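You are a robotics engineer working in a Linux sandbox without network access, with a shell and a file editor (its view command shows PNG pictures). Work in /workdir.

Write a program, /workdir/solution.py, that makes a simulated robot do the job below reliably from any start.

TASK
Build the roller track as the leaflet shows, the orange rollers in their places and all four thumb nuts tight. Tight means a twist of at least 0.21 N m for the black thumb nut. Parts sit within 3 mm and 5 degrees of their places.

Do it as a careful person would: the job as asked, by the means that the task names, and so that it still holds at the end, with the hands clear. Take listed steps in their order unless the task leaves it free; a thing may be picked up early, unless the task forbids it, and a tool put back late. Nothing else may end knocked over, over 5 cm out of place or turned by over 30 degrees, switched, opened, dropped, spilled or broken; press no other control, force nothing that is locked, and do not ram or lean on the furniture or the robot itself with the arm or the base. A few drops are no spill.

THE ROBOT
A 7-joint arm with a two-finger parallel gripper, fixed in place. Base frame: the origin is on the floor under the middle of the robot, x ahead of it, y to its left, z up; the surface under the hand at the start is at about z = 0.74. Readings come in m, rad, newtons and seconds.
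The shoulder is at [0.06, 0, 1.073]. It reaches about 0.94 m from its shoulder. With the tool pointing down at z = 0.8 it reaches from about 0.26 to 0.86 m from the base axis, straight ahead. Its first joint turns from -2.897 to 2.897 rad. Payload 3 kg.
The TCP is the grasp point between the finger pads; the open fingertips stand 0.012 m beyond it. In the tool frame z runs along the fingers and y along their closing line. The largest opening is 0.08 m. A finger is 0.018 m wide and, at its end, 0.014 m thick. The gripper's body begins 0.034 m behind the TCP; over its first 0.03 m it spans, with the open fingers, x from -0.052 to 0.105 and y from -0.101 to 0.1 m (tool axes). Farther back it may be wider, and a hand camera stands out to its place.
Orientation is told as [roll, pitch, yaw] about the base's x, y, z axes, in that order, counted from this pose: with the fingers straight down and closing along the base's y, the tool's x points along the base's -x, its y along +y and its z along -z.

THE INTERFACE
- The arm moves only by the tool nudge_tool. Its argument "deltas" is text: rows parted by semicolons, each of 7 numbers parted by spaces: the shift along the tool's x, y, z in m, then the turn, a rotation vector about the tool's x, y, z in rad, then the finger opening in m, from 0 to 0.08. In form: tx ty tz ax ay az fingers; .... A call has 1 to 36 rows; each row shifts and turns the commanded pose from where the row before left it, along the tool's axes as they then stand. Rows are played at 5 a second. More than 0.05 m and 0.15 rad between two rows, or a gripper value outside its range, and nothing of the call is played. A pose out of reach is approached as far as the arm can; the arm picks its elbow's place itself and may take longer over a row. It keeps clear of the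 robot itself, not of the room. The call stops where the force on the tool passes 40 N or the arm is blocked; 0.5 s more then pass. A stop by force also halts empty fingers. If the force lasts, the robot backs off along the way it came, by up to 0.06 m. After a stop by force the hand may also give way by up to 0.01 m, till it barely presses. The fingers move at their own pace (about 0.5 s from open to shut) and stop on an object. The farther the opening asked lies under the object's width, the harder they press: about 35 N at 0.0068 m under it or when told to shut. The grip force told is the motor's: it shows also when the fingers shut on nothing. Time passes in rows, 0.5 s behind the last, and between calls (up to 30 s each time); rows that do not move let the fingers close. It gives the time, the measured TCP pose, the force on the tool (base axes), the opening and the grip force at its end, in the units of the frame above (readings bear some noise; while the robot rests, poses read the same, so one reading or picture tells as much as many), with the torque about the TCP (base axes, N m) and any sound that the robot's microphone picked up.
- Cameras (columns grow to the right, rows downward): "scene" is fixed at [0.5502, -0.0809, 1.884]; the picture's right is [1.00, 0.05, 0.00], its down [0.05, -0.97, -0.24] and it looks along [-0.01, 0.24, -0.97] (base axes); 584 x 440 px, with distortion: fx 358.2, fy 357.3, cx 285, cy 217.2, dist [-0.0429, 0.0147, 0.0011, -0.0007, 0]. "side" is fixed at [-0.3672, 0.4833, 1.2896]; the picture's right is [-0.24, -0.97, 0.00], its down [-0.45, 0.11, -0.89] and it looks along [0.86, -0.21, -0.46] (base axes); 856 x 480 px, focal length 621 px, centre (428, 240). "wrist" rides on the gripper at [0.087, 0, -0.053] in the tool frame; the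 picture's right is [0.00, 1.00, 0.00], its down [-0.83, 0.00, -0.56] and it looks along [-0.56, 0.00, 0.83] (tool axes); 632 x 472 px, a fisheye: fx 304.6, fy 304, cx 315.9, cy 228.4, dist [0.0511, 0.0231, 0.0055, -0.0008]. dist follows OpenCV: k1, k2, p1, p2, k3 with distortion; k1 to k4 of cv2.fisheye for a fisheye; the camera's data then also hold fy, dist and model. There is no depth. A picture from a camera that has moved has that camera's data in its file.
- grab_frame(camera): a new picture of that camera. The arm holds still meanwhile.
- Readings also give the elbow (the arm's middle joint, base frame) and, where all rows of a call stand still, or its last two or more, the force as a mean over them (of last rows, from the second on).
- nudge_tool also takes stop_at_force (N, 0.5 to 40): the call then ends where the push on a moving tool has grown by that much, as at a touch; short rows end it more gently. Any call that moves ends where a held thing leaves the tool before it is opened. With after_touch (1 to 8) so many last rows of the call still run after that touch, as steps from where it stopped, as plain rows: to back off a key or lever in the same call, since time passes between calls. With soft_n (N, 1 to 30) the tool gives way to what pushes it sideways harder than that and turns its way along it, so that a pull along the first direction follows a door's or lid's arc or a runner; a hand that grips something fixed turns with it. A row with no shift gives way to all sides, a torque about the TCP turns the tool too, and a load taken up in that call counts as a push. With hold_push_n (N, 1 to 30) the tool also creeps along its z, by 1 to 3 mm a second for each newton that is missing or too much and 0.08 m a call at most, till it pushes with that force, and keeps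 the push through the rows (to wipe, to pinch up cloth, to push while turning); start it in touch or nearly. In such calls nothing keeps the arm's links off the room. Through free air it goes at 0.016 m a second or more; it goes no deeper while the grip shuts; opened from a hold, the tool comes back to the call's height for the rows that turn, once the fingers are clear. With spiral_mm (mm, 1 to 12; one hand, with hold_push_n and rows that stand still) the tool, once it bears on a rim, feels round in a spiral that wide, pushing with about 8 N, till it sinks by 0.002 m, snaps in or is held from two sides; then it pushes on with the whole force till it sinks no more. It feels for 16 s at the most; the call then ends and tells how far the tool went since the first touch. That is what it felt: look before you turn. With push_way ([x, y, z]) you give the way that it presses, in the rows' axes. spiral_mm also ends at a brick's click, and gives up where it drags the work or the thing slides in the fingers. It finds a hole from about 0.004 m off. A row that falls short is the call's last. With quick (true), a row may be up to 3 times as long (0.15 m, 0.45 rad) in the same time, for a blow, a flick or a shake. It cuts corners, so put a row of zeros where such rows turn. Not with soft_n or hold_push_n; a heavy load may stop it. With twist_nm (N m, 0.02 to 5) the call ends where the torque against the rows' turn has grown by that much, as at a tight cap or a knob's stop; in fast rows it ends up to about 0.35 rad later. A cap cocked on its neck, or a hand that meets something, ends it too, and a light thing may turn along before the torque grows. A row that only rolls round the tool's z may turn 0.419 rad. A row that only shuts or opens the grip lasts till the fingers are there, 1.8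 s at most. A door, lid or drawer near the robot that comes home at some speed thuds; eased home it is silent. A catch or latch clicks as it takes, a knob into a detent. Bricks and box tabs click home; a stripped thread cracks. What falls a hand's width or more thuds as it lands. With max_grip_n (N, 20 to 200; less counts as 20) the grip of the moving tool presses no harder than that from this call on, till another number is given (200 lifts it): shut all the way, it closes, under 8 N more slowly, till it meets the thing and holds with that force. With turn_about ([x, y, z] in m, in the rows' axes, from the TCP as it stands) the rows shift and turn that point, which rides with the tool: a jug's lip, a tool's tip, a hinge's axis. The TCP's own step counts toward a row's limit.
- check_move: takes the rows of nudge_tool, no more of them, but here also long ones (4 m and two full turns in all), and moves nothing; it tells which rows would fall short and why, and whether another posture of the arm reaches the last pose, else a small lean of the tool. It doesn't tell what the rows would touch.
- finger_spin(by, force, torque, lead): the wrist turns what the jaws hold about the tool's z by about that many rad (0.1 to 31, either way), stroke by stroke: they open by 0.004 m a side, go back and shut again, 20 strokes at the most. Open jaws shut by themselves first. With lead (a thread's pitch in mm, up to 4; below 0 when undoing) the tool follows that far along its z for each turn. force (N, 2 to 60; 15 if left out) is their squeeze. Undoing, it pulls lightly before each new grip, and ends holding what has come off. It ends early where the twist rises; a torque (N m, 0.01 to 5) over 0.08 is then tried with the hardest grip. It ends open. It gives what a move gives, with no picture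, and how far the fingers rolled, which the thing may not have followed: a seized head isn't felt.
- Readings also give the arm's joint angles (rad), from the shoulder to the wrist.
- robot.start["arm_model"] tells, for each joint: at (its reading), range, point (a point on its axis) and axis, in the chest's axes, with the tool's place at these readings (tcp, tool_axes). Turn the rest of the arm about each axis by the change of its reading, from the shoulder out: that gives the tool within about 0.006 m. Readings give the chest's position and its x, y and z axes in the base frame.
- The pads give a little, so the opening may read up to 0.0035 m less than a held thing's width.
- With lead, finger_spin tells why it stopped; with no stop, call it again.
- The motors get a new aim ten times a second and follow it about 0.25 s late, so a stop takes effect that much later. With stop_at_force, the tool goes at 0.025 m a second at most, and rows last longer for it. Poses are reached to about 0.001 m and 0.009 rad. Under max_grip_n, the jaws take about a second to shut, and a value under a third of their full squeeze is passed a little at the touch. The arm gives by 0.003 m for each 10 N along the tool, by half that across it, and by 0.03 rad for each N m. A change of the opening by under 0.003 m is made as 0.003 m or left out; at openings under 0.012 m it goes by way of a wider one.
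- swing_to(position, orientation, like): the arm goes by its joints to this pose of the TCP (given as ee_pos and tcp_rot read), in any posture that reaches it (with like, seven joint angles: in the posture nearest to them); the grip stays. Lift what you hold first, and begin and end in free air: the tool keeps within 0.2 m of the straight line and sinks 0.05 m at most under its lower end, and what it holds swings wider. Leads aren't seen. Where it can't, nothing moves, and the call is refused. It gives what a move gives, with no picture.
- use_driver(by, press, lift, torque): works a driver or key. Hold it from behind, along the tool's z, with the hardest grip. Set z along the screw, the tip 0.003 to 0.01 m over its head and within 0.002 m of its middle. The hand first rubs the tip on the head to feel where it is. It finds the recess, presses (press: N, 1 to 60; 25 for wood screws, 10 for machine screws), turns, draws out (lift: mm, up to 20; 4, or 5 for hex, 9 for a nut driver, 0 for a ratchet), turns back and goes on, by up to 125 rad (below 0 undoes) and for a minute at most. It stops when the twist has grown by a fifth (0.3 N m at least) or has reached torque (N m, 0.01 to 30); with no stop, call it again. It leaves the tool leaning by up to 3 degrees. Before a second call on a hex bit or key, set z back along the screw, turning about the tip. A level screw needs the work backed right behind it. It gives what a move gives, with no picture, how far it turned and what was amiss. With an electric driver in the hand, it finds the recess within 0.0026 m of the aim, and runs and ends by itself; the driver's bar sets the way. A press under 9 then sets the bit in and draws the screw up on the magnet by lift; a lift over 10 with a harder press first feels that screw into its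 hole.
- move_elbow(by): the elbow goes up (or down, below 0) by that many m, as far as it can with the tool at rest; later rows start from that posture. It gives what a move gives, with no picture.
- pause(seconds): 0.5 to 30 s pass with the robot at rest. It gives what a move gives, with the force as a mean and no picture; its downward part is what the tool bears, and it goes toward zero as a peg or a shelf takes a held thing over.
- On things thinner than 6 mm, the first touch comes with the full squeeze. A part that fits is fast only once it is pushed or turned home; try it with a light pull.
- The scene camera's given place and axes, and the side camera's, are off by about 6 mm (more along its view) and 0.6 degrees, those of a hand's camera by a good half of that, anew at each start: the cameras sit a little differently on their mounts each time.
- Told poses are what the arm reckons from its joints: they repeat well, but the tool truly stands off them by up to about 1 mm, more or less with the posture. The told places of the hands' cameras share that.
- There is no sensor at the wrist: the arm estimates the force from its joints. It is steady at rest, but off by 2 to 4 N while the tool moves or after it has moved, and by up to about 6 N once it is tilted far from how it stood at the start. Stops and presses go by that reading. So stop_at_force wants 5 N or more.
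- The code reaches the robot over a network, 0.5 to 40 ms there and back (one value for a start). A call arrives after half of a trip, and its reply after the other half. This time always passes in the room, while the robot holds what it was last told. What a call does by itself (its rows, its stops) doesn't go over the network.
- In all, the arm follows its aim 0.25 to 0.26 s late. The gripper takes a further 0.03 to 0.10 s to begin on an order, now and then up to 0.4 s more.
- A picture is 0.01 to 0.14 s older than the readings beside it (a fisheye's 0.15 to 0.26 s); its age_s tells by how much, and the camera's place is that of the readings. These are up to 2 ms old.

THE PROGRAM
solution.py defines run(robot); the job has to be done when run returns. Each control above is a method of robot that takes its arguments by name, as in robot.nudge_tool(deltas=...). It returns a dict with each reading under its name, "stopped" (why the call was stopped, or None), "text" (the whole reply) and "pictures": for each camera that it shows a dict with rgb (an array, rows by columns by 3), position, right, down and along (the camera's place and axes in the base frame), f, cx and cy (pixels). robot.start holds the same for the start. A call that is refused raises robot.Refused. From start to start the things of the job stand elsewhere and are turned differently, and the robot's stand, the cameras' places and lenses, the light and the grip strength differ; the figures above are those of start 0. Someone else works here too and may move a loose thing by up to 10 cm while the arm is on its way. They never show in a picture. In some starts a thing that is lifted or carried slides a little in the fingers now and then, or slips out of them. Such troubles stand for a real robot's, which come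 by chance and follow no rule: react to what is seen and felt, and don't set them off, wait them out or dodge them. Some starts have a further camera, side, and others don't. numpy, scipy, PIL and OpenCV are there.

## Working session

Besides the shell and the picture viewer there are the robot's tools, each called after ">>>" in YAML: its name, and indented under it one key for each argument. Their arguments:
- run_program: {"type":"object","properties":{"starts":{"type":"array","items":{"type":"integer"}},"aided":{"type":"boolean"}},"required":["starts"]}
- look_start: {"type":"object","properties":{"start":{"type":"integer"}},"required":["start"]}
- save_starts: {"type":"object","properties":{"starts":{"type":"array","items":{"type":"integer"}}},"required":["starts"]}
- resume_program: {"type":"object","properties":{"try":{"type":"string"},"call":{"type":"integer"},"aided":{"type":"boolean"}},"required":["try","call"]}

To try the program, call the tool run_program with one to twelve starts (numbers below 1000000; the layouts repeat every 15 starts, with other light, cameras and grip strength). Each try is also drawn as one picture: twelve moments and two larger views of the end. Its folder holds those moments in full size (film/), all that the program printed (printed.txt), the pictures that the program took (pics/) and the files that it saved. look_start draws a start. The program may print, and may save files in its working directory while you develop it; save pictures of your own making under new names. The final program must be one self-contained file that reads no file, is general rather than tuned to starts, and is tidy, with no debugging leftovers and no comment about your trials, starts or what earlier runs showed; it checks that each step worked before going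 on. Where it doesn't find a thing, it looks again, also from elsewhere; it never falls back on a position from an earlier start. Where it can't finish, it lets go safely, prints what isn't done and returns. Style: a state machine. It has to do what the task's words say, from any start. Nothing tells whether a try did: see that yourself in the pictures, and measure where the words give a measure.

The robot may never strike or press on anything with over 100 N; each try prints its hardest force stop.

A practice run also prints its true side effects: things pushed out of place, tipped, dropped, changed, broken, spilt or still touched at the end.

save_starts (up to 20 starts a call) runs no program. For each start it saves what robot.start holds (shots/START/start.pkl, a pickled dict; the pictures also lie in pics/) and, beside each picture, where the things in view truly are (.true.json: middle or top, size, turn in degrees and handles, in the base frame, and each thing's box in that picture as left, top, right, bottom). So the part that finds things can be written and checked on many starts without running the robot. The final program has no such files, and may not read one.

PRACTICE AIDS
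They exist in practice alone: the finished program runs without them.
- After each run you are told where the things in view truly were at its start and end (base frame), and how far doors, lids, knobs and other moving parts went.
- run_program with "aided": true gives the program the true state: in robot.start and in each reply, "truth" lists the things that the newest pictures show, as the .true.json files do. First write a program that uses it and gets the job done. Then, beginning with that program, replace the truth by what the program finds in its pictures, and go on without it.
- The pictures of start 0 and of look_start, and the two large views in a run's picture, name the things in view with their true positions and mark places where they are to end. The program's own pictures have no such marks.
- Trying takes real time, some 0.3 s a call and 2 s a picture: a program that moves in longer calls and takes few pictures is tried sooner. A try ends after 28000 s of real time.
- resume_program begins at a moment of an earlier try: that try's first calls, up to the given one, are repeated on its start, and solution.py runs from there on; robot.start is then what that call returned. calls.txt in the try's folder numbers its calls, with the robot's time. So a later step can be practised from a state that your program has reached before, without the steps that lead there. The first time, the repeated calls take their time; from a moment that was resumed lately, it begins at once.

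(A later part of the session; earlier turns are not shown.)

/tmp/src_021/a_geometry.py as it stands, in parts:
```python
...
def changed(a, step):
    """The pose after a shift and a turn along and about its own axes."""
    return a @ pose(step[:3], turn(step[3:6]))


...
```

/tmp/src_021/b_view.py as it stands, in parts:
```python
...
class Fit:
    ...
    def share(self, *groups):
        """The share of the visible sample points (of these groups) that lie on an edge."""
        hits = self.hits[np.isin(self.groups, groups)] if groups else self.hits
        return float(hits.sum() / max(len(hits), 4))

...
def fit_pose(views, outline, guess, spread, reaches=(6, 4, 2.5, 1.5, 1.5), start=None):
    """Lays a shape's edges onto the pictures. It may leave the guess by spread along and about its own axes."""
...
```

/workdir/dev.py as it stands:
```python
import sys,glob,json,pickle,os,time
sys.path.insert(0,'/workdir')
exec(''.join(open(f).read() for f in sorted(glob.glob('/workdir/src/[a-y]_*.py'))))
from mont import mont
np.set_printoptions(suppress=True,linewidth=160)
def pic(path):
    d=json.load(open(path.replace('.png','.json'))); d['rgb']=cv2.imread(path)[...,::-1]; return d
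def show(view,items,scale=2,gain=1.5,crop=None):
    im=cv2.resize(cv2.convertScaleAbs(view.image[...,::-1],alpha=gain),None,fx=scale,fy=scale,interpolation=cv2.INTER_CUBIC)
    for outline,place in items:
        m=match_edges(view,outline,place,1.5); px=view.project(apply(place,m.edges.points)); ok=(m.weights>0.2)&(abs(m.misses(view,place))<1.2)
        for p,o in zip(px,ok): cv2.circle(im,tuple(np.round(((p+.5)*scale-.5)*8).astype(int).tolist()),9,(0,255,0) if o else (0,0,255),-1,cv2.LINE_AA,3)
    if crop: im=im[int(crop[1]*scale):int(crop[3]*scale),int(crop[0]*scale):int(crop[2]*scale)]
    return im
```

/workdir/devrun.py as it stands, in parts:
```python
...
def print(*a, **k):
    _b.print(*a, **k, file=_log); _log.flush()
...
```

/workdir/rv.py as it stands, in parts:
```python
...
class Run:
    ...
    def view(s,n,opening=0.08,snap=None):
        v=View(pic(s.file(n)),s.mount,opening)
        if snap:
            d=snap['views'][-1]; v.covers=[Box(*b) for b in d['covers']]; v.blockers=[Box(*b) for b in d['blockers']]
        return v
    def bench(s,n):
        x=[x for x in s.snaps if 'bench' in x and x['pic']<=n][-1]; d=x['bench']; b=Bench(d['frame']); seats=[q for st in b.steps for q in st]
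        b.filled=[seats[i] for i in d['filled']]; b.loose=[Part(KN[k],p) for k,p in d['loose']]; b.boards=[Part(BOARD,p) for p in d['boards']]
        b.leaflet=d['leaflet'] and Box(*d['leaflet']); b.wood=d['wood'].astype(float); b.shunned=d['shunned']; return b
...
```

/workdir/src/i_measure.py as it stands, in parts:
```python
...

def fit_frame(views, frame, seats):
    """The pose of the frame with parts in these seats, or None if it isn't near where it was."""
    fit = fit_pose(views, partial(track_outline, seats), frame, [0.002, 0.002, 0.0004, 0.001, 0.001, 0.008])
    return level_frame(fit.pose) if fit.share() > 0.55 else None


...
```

View /workdir/v/rv.png

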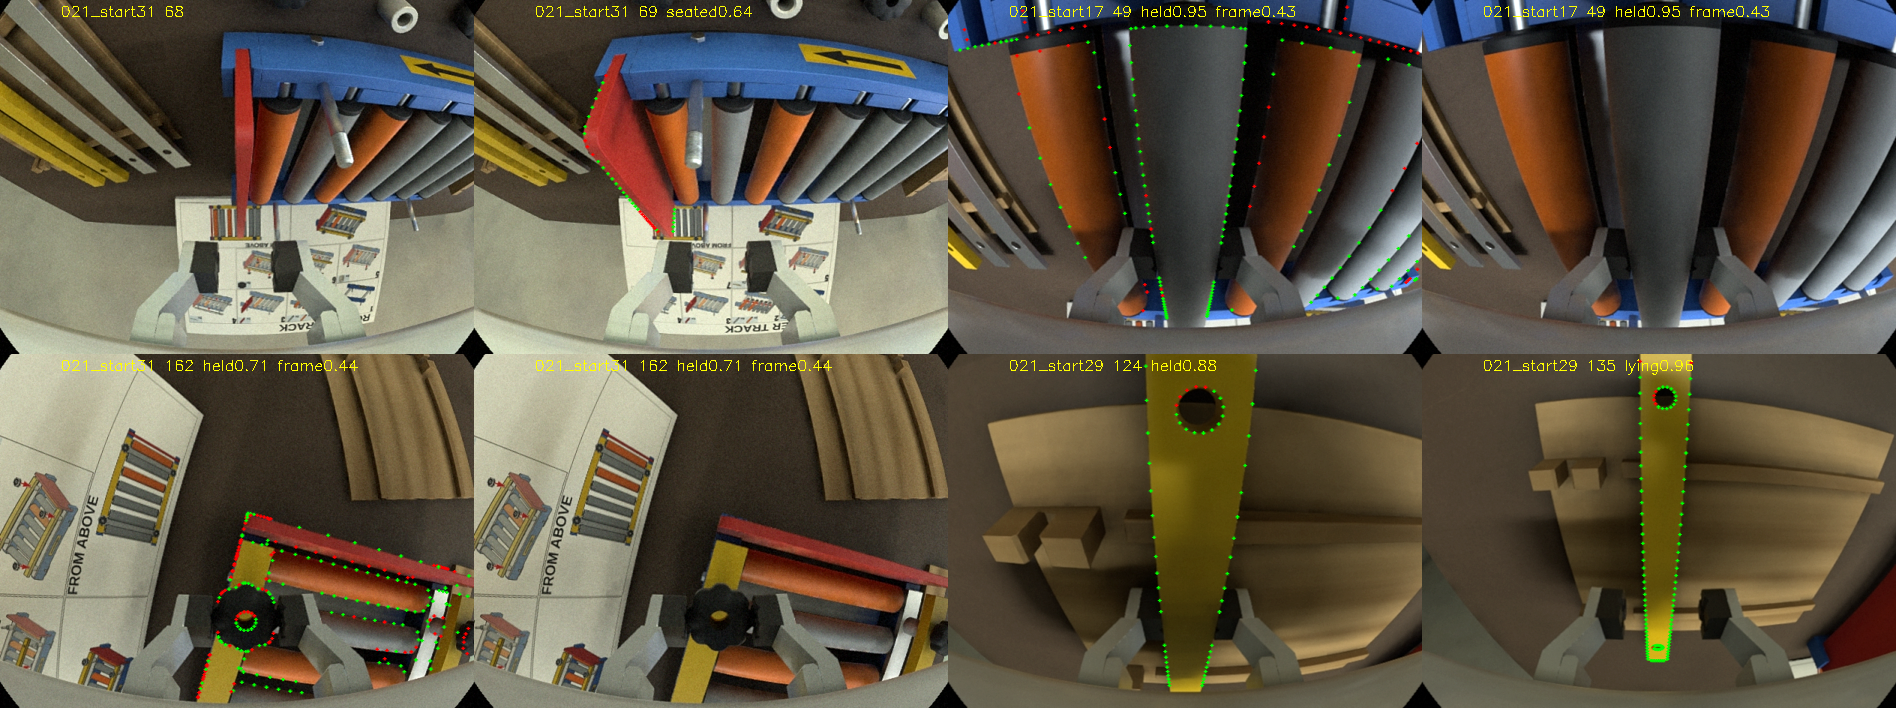

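```bash
cd /workdir && export OMP_NUM_THREADS=1 && grep "fit_frame.*FAIL" -A4 runs/021_*/log.txt | grep fit_frame | cut -c1-170; cat > t45.py <<'E'
from rv import *
rng=np.random.default_rng(0); good=[];bad=[]
for name in sys.argv[1:]:
    R=Run(name)
    for x in [x for x in R.snaps if x['fn']=='fit_frame' and len(x['views'])==1]:
        v=R.view(x['pic'],snap=x); b=R.bench(x['pic']); o=partial(track_outline,b.filled); sp=[0.002, 0.002, 0.0004, 0.001, 0.001, 0.008]
        good.append(fit_pose([v],o,x['guess'],sp).share())
        a=rng.uniform(0,7); r=rng.uniform(.02,.1)
        bad.append((len(b.filled),fit_pose([v],o,changed(x['fit'],np.r_[r*np.cos(a),r*np.sin(a),0,0,0,rng.uniform(-.15,.15)]),sp).share()))
bad=np.array(bad); print('good',np.round(np.percentile(good,[0,1,5,25,50]),2),'moved, first',np.round(np.percentile(bad[bad[:,0]<1,1],[50,90,100]),2),'moved',np.round(np.percentile(bad[:,1],[50,75,90,97,100]),2))
E
python3 t45.py 021_start17 021_start31 021_start22 & python3 t45.py 021_start40 021_start39 021_start23; wait
```

```text
runs/021_start17/log.txt:   fit_frame @49 FAIL q 0.43 n 22:0.0 13:0.8 7:0.0 2:0.0 68:0.7 [-0.2 -0.1 0.2 mm; 0.0 0.0 0.4 deg]
runs/021_start31/log.txt:   fit_frame @162 FAIL q 0.44 n 41:0.1 25:0.2 133:0.7 [0.1 -1.0 0.2 mm; 0.0 -0.0 0.2 deg]
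runs/021_start31/log.txt-   fit_frame @163 OK q 0.77 n 6:0.3 34:1.0 6:0.8 128:0.8 [-0.3 -0.9 0.0 mm; 0.0 0.0 0.0 deg]
good [0.56 0.67 0.73 0.81 0.87] moved, first [0.09 0.13 0.15] moved [0.17 0.23 0.26 0.29 0.34]
good [0.53 0.54 0.67 0.81 0.86] moved, first [0.1  0.12 0.12] moved [0.19 0.23 0.27 0.35 0.61]
```

```bash
cd /workdir && ls && wc -l src/* && cat src/j_builder.py
```

```text
arm0.py
ba.py
cal0.npz
dev.py
devrun.py
e.py
ed.py
ex
ex1.py
fit0.npy
fitdim.py
geo.py
leaf.py
lg.sh
log.txt
mk.sh
mont.py
mount0.npy
ortho.py
pics
pr.sh
reach.py
runs
rv.py
shots
solution.py
src
start0
sv.py
t1.py
t10.py
t11.py
t12.py
t13.py
t14.py
t15.py
t16.py
t17.py
t18.py
t19.py
t2.py
t20.py
t21.py
t22.py
t23.py
t24.py
t25.py
t26.py
t27.py
t28.py
t29.py
t3.py
t30.py
t31.py
t32.py
t33.py
t34.py
t35.py
t36.py
t37.py
t38.py
t39.py
t4.py
t40.py
t41.py
t42.py
t43.py
t44.py
t45.py
t5.py
t6.py
t7.py
t8.py
t9.py
tr.py
v
  196 src/a_geometry.py
  298 src/b_view.py
   74 src/c_shapes.py
   99 src/c_tparts.py
  114 src/d_arm.py
   88 src/e_map.py
  167 src/f_kinds.py
  121 src/g_survey.py
  267 src/h_plan.py
  128 src/i_measure.py
  336 src/j_builder.py
 1888 total


# ------------------------------------------------------------------ the state machine

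class State(Enum):
    FIND_FRAME = auto()
    SURVEY = auto()
    CHOOSE = auto()
    INSPECT = auto()
    GRASP = auto()
    CARRY = auto()
    ALIGN = auto()
    INSERT = auto()
    RELEASE = auto()
    CHECK = auto()
    REACH_NUT = auto()
    TURN_NUT = auto()
    CHECK_NUT = auto()
    PUT_BACK = auto()
    FINISH = auto()


MOST_SURVEYS, MOST_MOVES = 12, 70
TOUCH = 7.0          # N
TIGHT = 0.3          # N m
STALLS = 3
THREAD_TURN = 2 * np.pi * THREAD_LENGTH / THREAD_PITCH
NUDGES = 0.0012 * np.array([0 * X, Y, -Y, -X, X, X + Y, -X - Y, X - Y, Y - X])   # of a part's aim, try by try


class Builder:
    """Each state is a method that does its step, checks it, and returns the next state."""

    def __init__(self, robot):
        self.robot = robot
        self.arm = Arm(robot)
        self.bench = Bench(np.eye(4))
        self.table = None     # the colour of the table top
        self.plan = None
        self.held = None      # the part between the fingers, in the tool's axes
        self.target = None    # the pose that this part is to take
        self.nudge = None     # how far it is aimed off that, in its own axes
        self.nuts = []        # the seats of the nuts that have been turned; the last is the one at hand
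        self.tight = []       # those of them that are tight
        self.stroke = None
        self.turn_left = 0.0  # the angle that the nut at hand should have yet to go
        self.surveys = self.moves = self.tries = self.stalls = 0

    def run(self):
        state = State.FIND_FRAME
        try:
            while state is not State.FINISH:
                state = getattr(self, state.name.lower())()
        except self.robot.Refused as refusal:
            print("The robot refused a call:", refusal)
        self.finish()

    # ---- helpers

    def skin(self):
        """Points on the hand and on what it holds, in the tool's axes."""
        return np.concatenate([hand_skin(self.arm.width // 0.01 * 0.01 + 0.01, 0.0), *([self.held.skin[::11]] if self.held else [])])

    def travel(self, goal, **options):
        """Goes to a pose, over all that lies between. If the arm winds itself up on the way, it gets a second try."""
        arm = self.arm
        if apart(arm.aim, goal) < 0.02:
            return arm.settle(goal, **options)
        arrived = arm.settle(*self.bench.route(arm.aim, goal, self.skin()), **options)
        if not arrived and arm.wound():
            self.unwind()
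            arrived = arm.settle(*self.bench.route(arm.aim, goal, self.skin()), **options)
        return arrived

    def unwind(self):
        """Rises as high as the shoulder, and puts the arm straight there."""
        arm, yaw = self.arm, bearing(self.arm.aim)
        home = pose(SHOULDER + 0.4 * heading(yaw), hand_axes(yaw))
        arm.settle(*self.bench.route(arm.aim, home, self.skin()))
        if arm.tool[2, 3] < SHOULDER[2] - 0.05:
            arm.settle(raised(arm.aim, SHOULDER[2] - arm.aim[2, 3]))
        if arm.tool[2, 3] > SHOULDER[2] - 0.1:
            arm.unwind(home)

    def holding(self):
        return abs(self.arm.width - self.held.kind.grip.width) < 0.004

    def withdraw(self):
        """Opens the fingers and draws them off the part."""
        arm, self.held = self.arm, None
        arm.move(opening=self.plan.kind.grip.opening, rest=1)
        arm.move(shifted(arm.aim, 0.02 * way_out(arm.aim)), shift=0.01)
        arm.settle(shifted(arm.aim, 0.045 * way_out(arm.aim)))

    def step_aside(self):
        """Moves up and a little way sideways."""
        aim = self.arm.aim
        return self.travel(aloft(max((shifted(aim, side * 0.06 * aim[:3, 1]) for side in (-1, 1)), key=reach_left), self.skin()))

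    def find_seated(self, seat):
        """The part that lies in or near a seat, or None. Two pictures from a little way apart tell its height."""
        first = self.arm.look()
        self.step_aside()
        return fit_seated([view.behind(self.bench.solids(seat)) for view in (first, self.arm.look())], seat)

    def shun(self, tool):
        self.bench.shunned.append(tool)

    def lost(self):
        self.held = None
        self.arm.move(opening=self.plan.kind.grip.opening, rest=1)
        return State.SURVEY

    # ---- states

    def find_frame(self):
        pictures = self.robot.start["pictures"]
        found = find_frame([View(pictures["wrist"], opening=self.arm.width)]) if self.table is None else None
        for angle in (0, 40, -40, 80, -80, 20, -20):
            if found is None:
                yaw = angle * DEG
                self.travel(viewpoint(SHOULDER + 0.3 * heading(yaw) + 0.07 * Z, yaw), opening=WIDE)
                found = find_frame([self.arm.look()])
        if found:
            self.bench.frame = level_frame(found.pose)
        return State.FINISH if found is None and self.table is None else State.SURVEY

    def survey(self):
        arm, bench = self.arm, self.bench
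        if self.surveys == MOST_SURVEYS:
            return State.FINISH
        views = []
        for spot in survey_poses(bench.frame, arm.tool, self.surveys):
            self.travel(spot)
            if arm.opening != WIDE:
                arm.move(opening=WIDE, rest=2)
            views.append(arm.look())
        self.surveys += 1
        if self.table is None:
            mount, frame, share = calibrate(views, bench.frame)
            if share < 0.5:
                return State.FIND_FRAME
            arm.mount, views = mount, [view.moved(view.told @ mount) for view in views]
            self.table = table_colour(views, frame)
        else:
            frame = seek_frame(views, bench.frame, bench.filled)
            if frame is None:
                return State.FIND_FRAME
        bench.frame = level_frame(frame)
        take_stock(bench, Survey(views, frame[:3, 3], self.table))
        return State.CHOOSE

    def choose(self):
        bench, self.tries, self.nudge = self.bench, 0, NUDGES[0]
        if self.arm.wound():
            self.unwind()
        for seat in bench.filled:
            if seat.kind is NUT and seat not in self.nuts:
                self.nuts.append(seat)
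                self.turn_left = THREAD_TURN
                return State.REACH_NUT
        self.moves += 1
        if not bench.free_seats() or self.moves > MOST_MOVES:
            return State.FINISH
        self.plan = bench.choose()
        return State.INSPECT if self.plan else State.SURVEY

    def inspect(self):
        """Measures the part from right over it or, where the hand's shadow hides it, from beside."""
        plan, others = self.plan, self.bench.solids(self.plan.part)
        above = shifted(plan.grasp, (0.075 if plan.kind.small else 0.06) * way_out(plan.grasp))
        if not self.travel(above, opening=plan.kind.grip.opening):
            self.shun(plan.grasp)
            return State.CHOOSE
        part = fit_lying([self.arm.look().behind(others)], plan.part)
        if part is None and self.step_aside():
            part = fit_lying([self.arm.look().behind(others)], plan.part)
            self.travel(above)
        if part is None:
            return State.SURVEY
        moved = part.distance(plan.part)
        plan.part.pose = part.pose
        return State.GRASP if moved < 0.006 else State.CHOOSE

    def grasp(self):
        arm, plan = self.arm, self.plan
        near = shifted(plan.grasp, 0.03 * way_out(plan.grasp))
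        if arm.settle(near):
            arm.move(plan.grasp, stop_at_force=TOUCH + 1)
        if np.linalg.norm(arm.tool[:3, 3] - plan.grasp[:3, 3]) < 0.003:
            arm.move(opening=0.0, rest=1)
            self.held = Part(plan.kind, inverse(plan.hold))
            self.held.pose[[0, 2], 3] = (inverse(arm.tool) @ plan.lying)[[0, 2], 3]
            if self.holding():
                self.held = fit_held(arm.look(), self.held, False) or self.held
                self.bench.loose.remove(plan.part)
                return State.CARRY
        self.shun(plan.grasp)
        self.withdraw()
        return State.CHOOSE

    def carry(self):
        """Lifts the part, and brings it high over its seat."""
        arm, plan = self.arm, self.plan
        self.target = self.bench.frame @ plan.goal
        arm.move(raised(arm.aim, 0.02), shift=0.01)
        aside = plan.kind.grip.aside * self.target[:3, 1] * np.sign(self.target[:3, 1] @ (SHOULDER - self.target[:3, 3]))
        arrived = self.holding() and self.travel(aloft(shifted(self.target @ plan.hold, aside), self.skin()))
        if not self.holding():
            return self.lost()
        return State.ALIGN if arrived else State.PUT_BACK

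    def measure(self, with_frame):
        """Measures the held part, and the frame in the same picture. Tells for each whether all is well."""
        bench, view = self.bench, self.arm.look()
        held, frame = fit_held(view, self.held, True), bench.frame
        self.held = held or self.held
        if with_frame:
            frame = fit_frame([view.behind([part.solid for part in [self.held.at(view.tool), *bench.loose]])], frame, bench.filled)
        if frame is not None:
            bench.frame, self.target = frame, frame @ self.plan.goal
        return held is not None, frame is not None

    def over_target(self, height):
        """The tool's pose that has the held part this high over its target."""
        return raised(self.target, height) @ pose(self.nudge) @ inverse(self.held.pose)

    def align(self):
        """Brings the part right over its seat, first from on high, then from close by."""
        grip = self.plan.kind.grip
        seen = all(self.measure(True)) or (self.holding() and self.step_aside() and all(self.measure(True)))
        if seen and self.holding() and self.travel(self.over_target(grip.entry + 0.006)):
            _, in_place = self.measure(not grip.aside)
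            if in_place and self.holding() and self.travel(self.over_target(grip.entry + 0.006)):
                return State.INSERT
        return State.PUT_BACK if self.holding() else self.lost()

    def insert(self):
        """Lowers the part into its seat. If it comes down on a rim, it is lifted for another try."""
        arm, plan, grip = self.arm, self.plan, self.plan.kind.grip
        rest = plan.short + 0.0005
        entered = self.over_target(max(grip.entry - 0.010, rest))
        arm.move(entered, shift=0.002, stop_at_force=2 * TOUCH)
        arm.move(rest=2)
        if plan.kind.small and arm.tool[2, 3] > entered[2, 3] + 0.0025:
            arm.feel_in()
        self.measure(False)
        if not self.holding():
            return self.lost()
        heights = self.held.at(arm.tool).ends[:, 2] - self.target[2, 3]
        if heights.max() < grip.entry - 0.004:
            if abs(heights.mean() - rest) > 0.001 and grip.entry > 0.015:
                arm.move(raised(arm.aim, rest - heights.mean()), shift=0.004, stop_at_force=TOUCH)
            return State.RELEASE
        self.tries += 1
        if self.tries == len(NUDGES):
            arm.settle(raised(arm.aim, 0.02), shift=0.01)
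            return State.PUT_BACK
        if plan.kind.shape is ROLLER_SHAPE and np.ptp(heights) > 0.003:
            # The axle's higher end has come down beyond its notch.
            self.nudge = self.nudge + 0.0009 * X * np.sign(heights[0] - heights[1])
        else:
            self.nudge = NUDGES[self.tries]
        return State.CARRY

    def release(self):
        self.withdraw()
        return State.CHECK

    def check(self):
        seat = self.plan.seat.at(self.bench.frame)
        part = self.find_seated(seat)
        if part is None:
            self.bench.loose.append(Part(seat.kind, seat.pose))
            return State.SURVEY
        self.bench.add(part)
        return State.CHOOSE

    def reach_nut(self):
        """Sets the open fingers round the nut at hand."""
        self.stroke, self.stalls = self.bench.stroke(self.nuts[-1]), 0
        if self.stroke is None:
            return State.CHOOSE
        tool = self.stroke.tool(self.stroke.first, self.turn_left)
        if self.travel(shifted(tool, 0.035 * way_out(tool)), opening=NUT.grip.opening) and self.arm.move(tool, stop_at_force=TOUCH + 1):
            return State.TURN_NUT
        self.withdraw()
        return State.CHECK_NUT

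    def turn_nut(self):
        """One stroke. The twist reading is rough, so a stop has to be borne out by two more, in short and slow strokes."""
        arm, stroke = self.arm, self.stroke
        arm.move(opening=0.0, rest=1)
        last, step = (max(stroke.first - 0.7, stroke.last), 0.04) if self.stalls else (stroke.last, 0.14)
        through = arm.play(stroke.path(last, step, self.turn_left), twist_nm=TIGHT)
        self.stalls = 0 if through else self.stalls + 1
        self.turn_left -= stroke.first - facing(arm.aim)
        arm.move(opening=NUT.grip.opening, rest=1)
        if self.stalls < STALLS and self.turn_left > -0.4 * THREAD_TURN:
            if arm.settle(stroke.tool(stroke.first, self.turn_left), angle=0.4, quick=True):
                return State.TURN_NUT
        self.withdraw()
        return State.CHECK_NUT

    def check_nut(self):
        """A nut is tight if it has withstood the twist and is seen to be down on the rail."""
        nut = self.find_seated(self.stroke.nut)
        if nut:
            height = nut.pose[2, 3] - self.stroke.nut.pose[2, 3]
            if height < 0.0015 and self.stalls == STALLS:
                self.tight.append(self.nuts[-1])
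                return State.CHOOSE
            self.turn_left = THREAD_TURN * np.clip(height / THREAD_LENGTH, 0, 1)
        self.tries += 1
        return State.REACH_NUT if self.tries < 4 else State.CHOOSE

    def put_back(self):
        """Lays the part down where it was taken from."""
        tool = self.plan.lying @ inverse(self.held.pose)
        self.shun(self.target @ self.plan.hold)
        if self.travel(raised(tool, 0.04)):
            self.arm.move(tool, shift=0.004, stop_at_force=TOUCH)
        self.withdraw()
        return State.SURVEY

    def finish(self):
        if self.held:
            self.put_back()
        self.arm.settle(raised(aloft(self.arm.aim, self.skin()), 0.08))
        undone = [f"{seat.kind.name} not in place" for step in self.bench.steps for seat in step if seat not in self.bench.filled]
        undone += [f"{seat.kind.name} not tight" for seat in self.bench.filled if seat.kind is NUT and seat not in self.tight]
        print("Not done: " + ", ".join(undone) if undone else "The roller track is built, and its four thumb nuts are tight.")


def run(robot):
    Builder(robot).run()
```

```bash
cd /workdir && cat src/i_measure.py
```

```text
# ------------------------------------------------------------------ measuring with the wrist camera

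# Places for the camera: along the frame and out from it, the height over the table, and the turn in degrees.
SURVEY_SPOTS = [*[(along, -0.18, 0.36, 0) for along in (0.38, 0.19, 0, -0.19, -0.38)], (-0.36, -0.04, 0.34, 0),
                (-0.15, -0.03, 0.28, 90), (0, -0.12, 0.26, 0), (0.15, -0.03, 0.28, -90), (0.36, -0.04, 0.34, 0)]
FRAME_STEPS = step_grid(x=(0.03, 0.003), y=(0.03, 0.003), yaw=(9 * DEG, 1.5 * DEG))
LONG_STEPS = step_grid(x=(0.009, 0.003), y=(0.008, 0.002), yaw=(3 * DEG, 1.5 * DEG))
SMALL_STEPS = step_grid(x=(0.008, 0.002), y=(0.008, 0.002), z=(0.002, 0.002))


def viewpoint(eye, yaw):
    """The tool's pose that brings the camera to a place, or as near to it as the arm goes."""
    axes = hand_axes(yaw, 12 * DEG)
    tool = pose(eye - axes @ CAMERA_IN_HAND[:3, 3], axes)
    while reach_left(tool) < 0.015:
        tool = shifted(tool, -0.01 * heading(bearing(tool)))
    while gap(tool[:3, 3], SHOULDER) < 0.3:
        tool = shifted(tool, 0.01 * heading(bearing(tool)))
    return tool


def survey_poses(frame, start, number):
    """A round of viewpoints that begins on the side of start. Each round differs from the one before."""
    out = frame[:3, 1] * np.sign(frame[:3, 1] @ (frame[:3, 3] - SHOULDER))
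    side = np.sign((start[:3, 3] - frame[:3, 3]) @ np.cross(Z, out) + 1e-9)
    along = side * np.cross(Z, out)
    middle = frame[:3, 3] - Z * FRAME_HEIGHT + 0.05 * np.sin(2.4 * number) * along + 0.03 * np.sin(4.1 * number) * (out + Z)
    return [viewpoint(middle + a * along + b * out + height * Z, np.arctan2(out[1], out[0]) + side * angle * DEG)
            for a, b, height, angle in SURVEY_SPOTS]


def level_frame(frame):
    return flat_pose([*frame[:2, 3], TABLE + FRAME_HEIGHT], yaw_of(frame))


def table_colour(views, frame):
    """The colour of the table top, where it shows between the bars of the empty frame."""
    points = apply(frame, list(product((-0.07, -0.03, 0.01, 0.05), (-0.05, 0, 0.05), [-FRAME_HEIGHT])))
    return np.median(np.concatenate([view.colours(view.project(points)[None])[0][view.sees(points)] for view in views]), 0)


def take_stock(bench, survey):
    """Finds the things round the frame, and the parts that are still to go in. What is missing is sought on the frame."""
    carried, bench.loose = [part for part in bench.loose if bench.carries(part)], []
    over_frame = survey.over(bench.frame, bench.solids())
    for part in carried:
        views = nearest_views(over_frame.views, part.pose[:3, 3] + Z * part.kind.shape.half[2], 5)
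        found = len(views) > 1 and fit_seated(views, part)
        if found:
            bench.add(found)
    survey.leave_out([box.grown(0.002) for box in bench.frame_boxes() + [part.box for part in bench.fitted() + bench.loose]])
    bench.leaflet = survey.find_leaflet(bench.frame) or bench.leaflet
    survey.leave_out([bench.leaflet] if bench.leaflet else [])
    bench.boards = survey.find(BOARD, 1)
    bench.wood = survey.find_wood()
    for board in bench.boards:
        bench.wood = bench.wood[board.box.distance(bench.wood) > 0.008]
    for where, lift in ((survey, 0.0), (over_frame, 0.036), (over_frame, 0.0), (over_frame, 0.06), (over_frame, 0.088)):
        for kind in (END_STOP, RAIL, ORANGE_ROLLER, KEEPER, GREY_ROLLER, SPACER, NUT):
            for part in where.find(kind, bench.missing(kind), bench.fitted() + bench.loose, lift):
                survey.leave_out([part.box])
                bench.add(part)


def track_outline(seats, eye):
    """The edges of the frame and of its studs, and fewer of the parts in these seats, which have some play."""
    edges = [frame_outline(eye)]
    edges += [Edges.flanks(eye - stud, Z, (0.001, 0.05), 0.004, 16, ANY, STUD_EDGE).at(pose(stud)) for stud in STUDS]
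    edges += [seat.kind.shape.outline(apply(inverse(seat.pose), eye)).at(seat.pose).only(np.s_[::3]) for seat in seats]
    owners = np.repeat(np.arange(len(edges)), [len(some.points) for some in edges])
    edges = Edges.joined(edges)
    edges.group = np.where(owners > len(STUDS), PART_EDGE, edges.group)
    solids = [(0, bar) for bar in BARS] + list(enumerate(STUD_BOXES + [seat.solid for seat in seats], 1))
    return edges.only(~np.any([box.blocks(eye, edges.points) & (owners != owner) for owner, box in solids], 0))


def fit_frame(views, frame, seats):
    """The pose of the frame with parts in these seats, or None if it isn't near where it was."""
    fit = fit_pose(views, partial(track_outline, seats), frame, [0.002, 0.002, 0.0004, 0.001, 0.001, 0.008])
    return level_frame(fit.pose) if fit.share() > 0.55 else None


def seek_frame(views, frame, seats):
    """Like fit_frame, for a frame that may have been pushed some way."""
    step = search_pose(nearest_views(views, frame[:3, 3], 3), partial(track_outline, seats), frame, FRAME_STEPS, 0.0015)
    return fit_frame(views, changed(frame, step), seats)


def fit_lying(views, part):
    """The part as these pictures show it, or None if it isn't near where it was."""
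    if part.kind.small:
        fit = refit(views, part, [0.005, 0.005, 0.0005, 0.05, 0.05, 0], SMALL_STEPS)
    else:
        fit = refit(views, part, [0.005, 0.005, 0.003, 0.005, 0.01, 0.03], LONG_STEPS)
    found = Part(part.kind, fit.pose)
    resting = at_rest(found)
    if resting is not found:
        level = abs(resting.pose[2, :3])
        found.pose = refit(views, resting, np.r_[0.002 * (1 - level), 0.02 * level]).pose
    return found if fit.quality() > 0.5 else None


def fit_held(view, held, lifted):
    """The part between the pads, in the tool's axes, or None. Once lifted, it may have slid or swung there."""
    part, closing = held.at(view.tool), view.tool[:3, 1]
    if part.kind.small:
        fit = refit([view], part, [0.002, 0.0007, 0.002, 0.005, 0.02, 0], step_grid(x=(0.003, 0.0015), z=(0.006, 0.0015)))
        # One picture hardly tells how far off so small a thing is, so the step is taken the likeliest way.
        step, across = fit.pose[:3, 3] - part.pose[:3, 3], unit(np.cross(closing, part.pose[:3, 3] - view.eye))
        way = across * np.square([0.3, 0.3, 1] if lifted else [1, 1, 0.3])
        fit.pose[:3, 3] = part.pose[:3, 3] + closing * (step @ closing) + way * (step @ across) / (way @ across)
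    else:
        fit = refit([view], part, [0.003, 0.0007, 0.0001, 0.001, 0.001, 0.002])
        steps = step_grid(x=(0.012, 0.003), z=(0.008, 0.002), pitch=(16 * DEG, 2 * DEG))
        pivot = inverse(held.pose)[:3, 3]
        steps[:, :3] += pivot - Rotation.from_rotvec(steps[:, 3:]).apply(pivot)
        slid = refit([view], part, [0.005, 0.0007, 0.005, 0.001, 0.05, 0.002], steps)
        fit = slid if slid.quality() > fit.quality() + 0.1 else fit
    return Part(part.kind, inverse(view.tool) @ fit.pose) if fit.quality() > 0.45 else None


def fit_seated(views, seat):
    """The part that lies in or near a seat, or None."""
    spread = [0.002, 0.002, 0.004, 0.05 if seat.kind.small else 0.01, 0.05, 0.015]
    fit = refit(views, seat, spread, step_grid(x=(0.002, 0.002), y=(0.002, 0.002), z=(0.012, 0.002)))
    return Part(seat.kind, fit.pose) if fit.quality() > 0.5 and fit.pose[2, 3] > seat.pose[2, 3] - 0.004 else None
```

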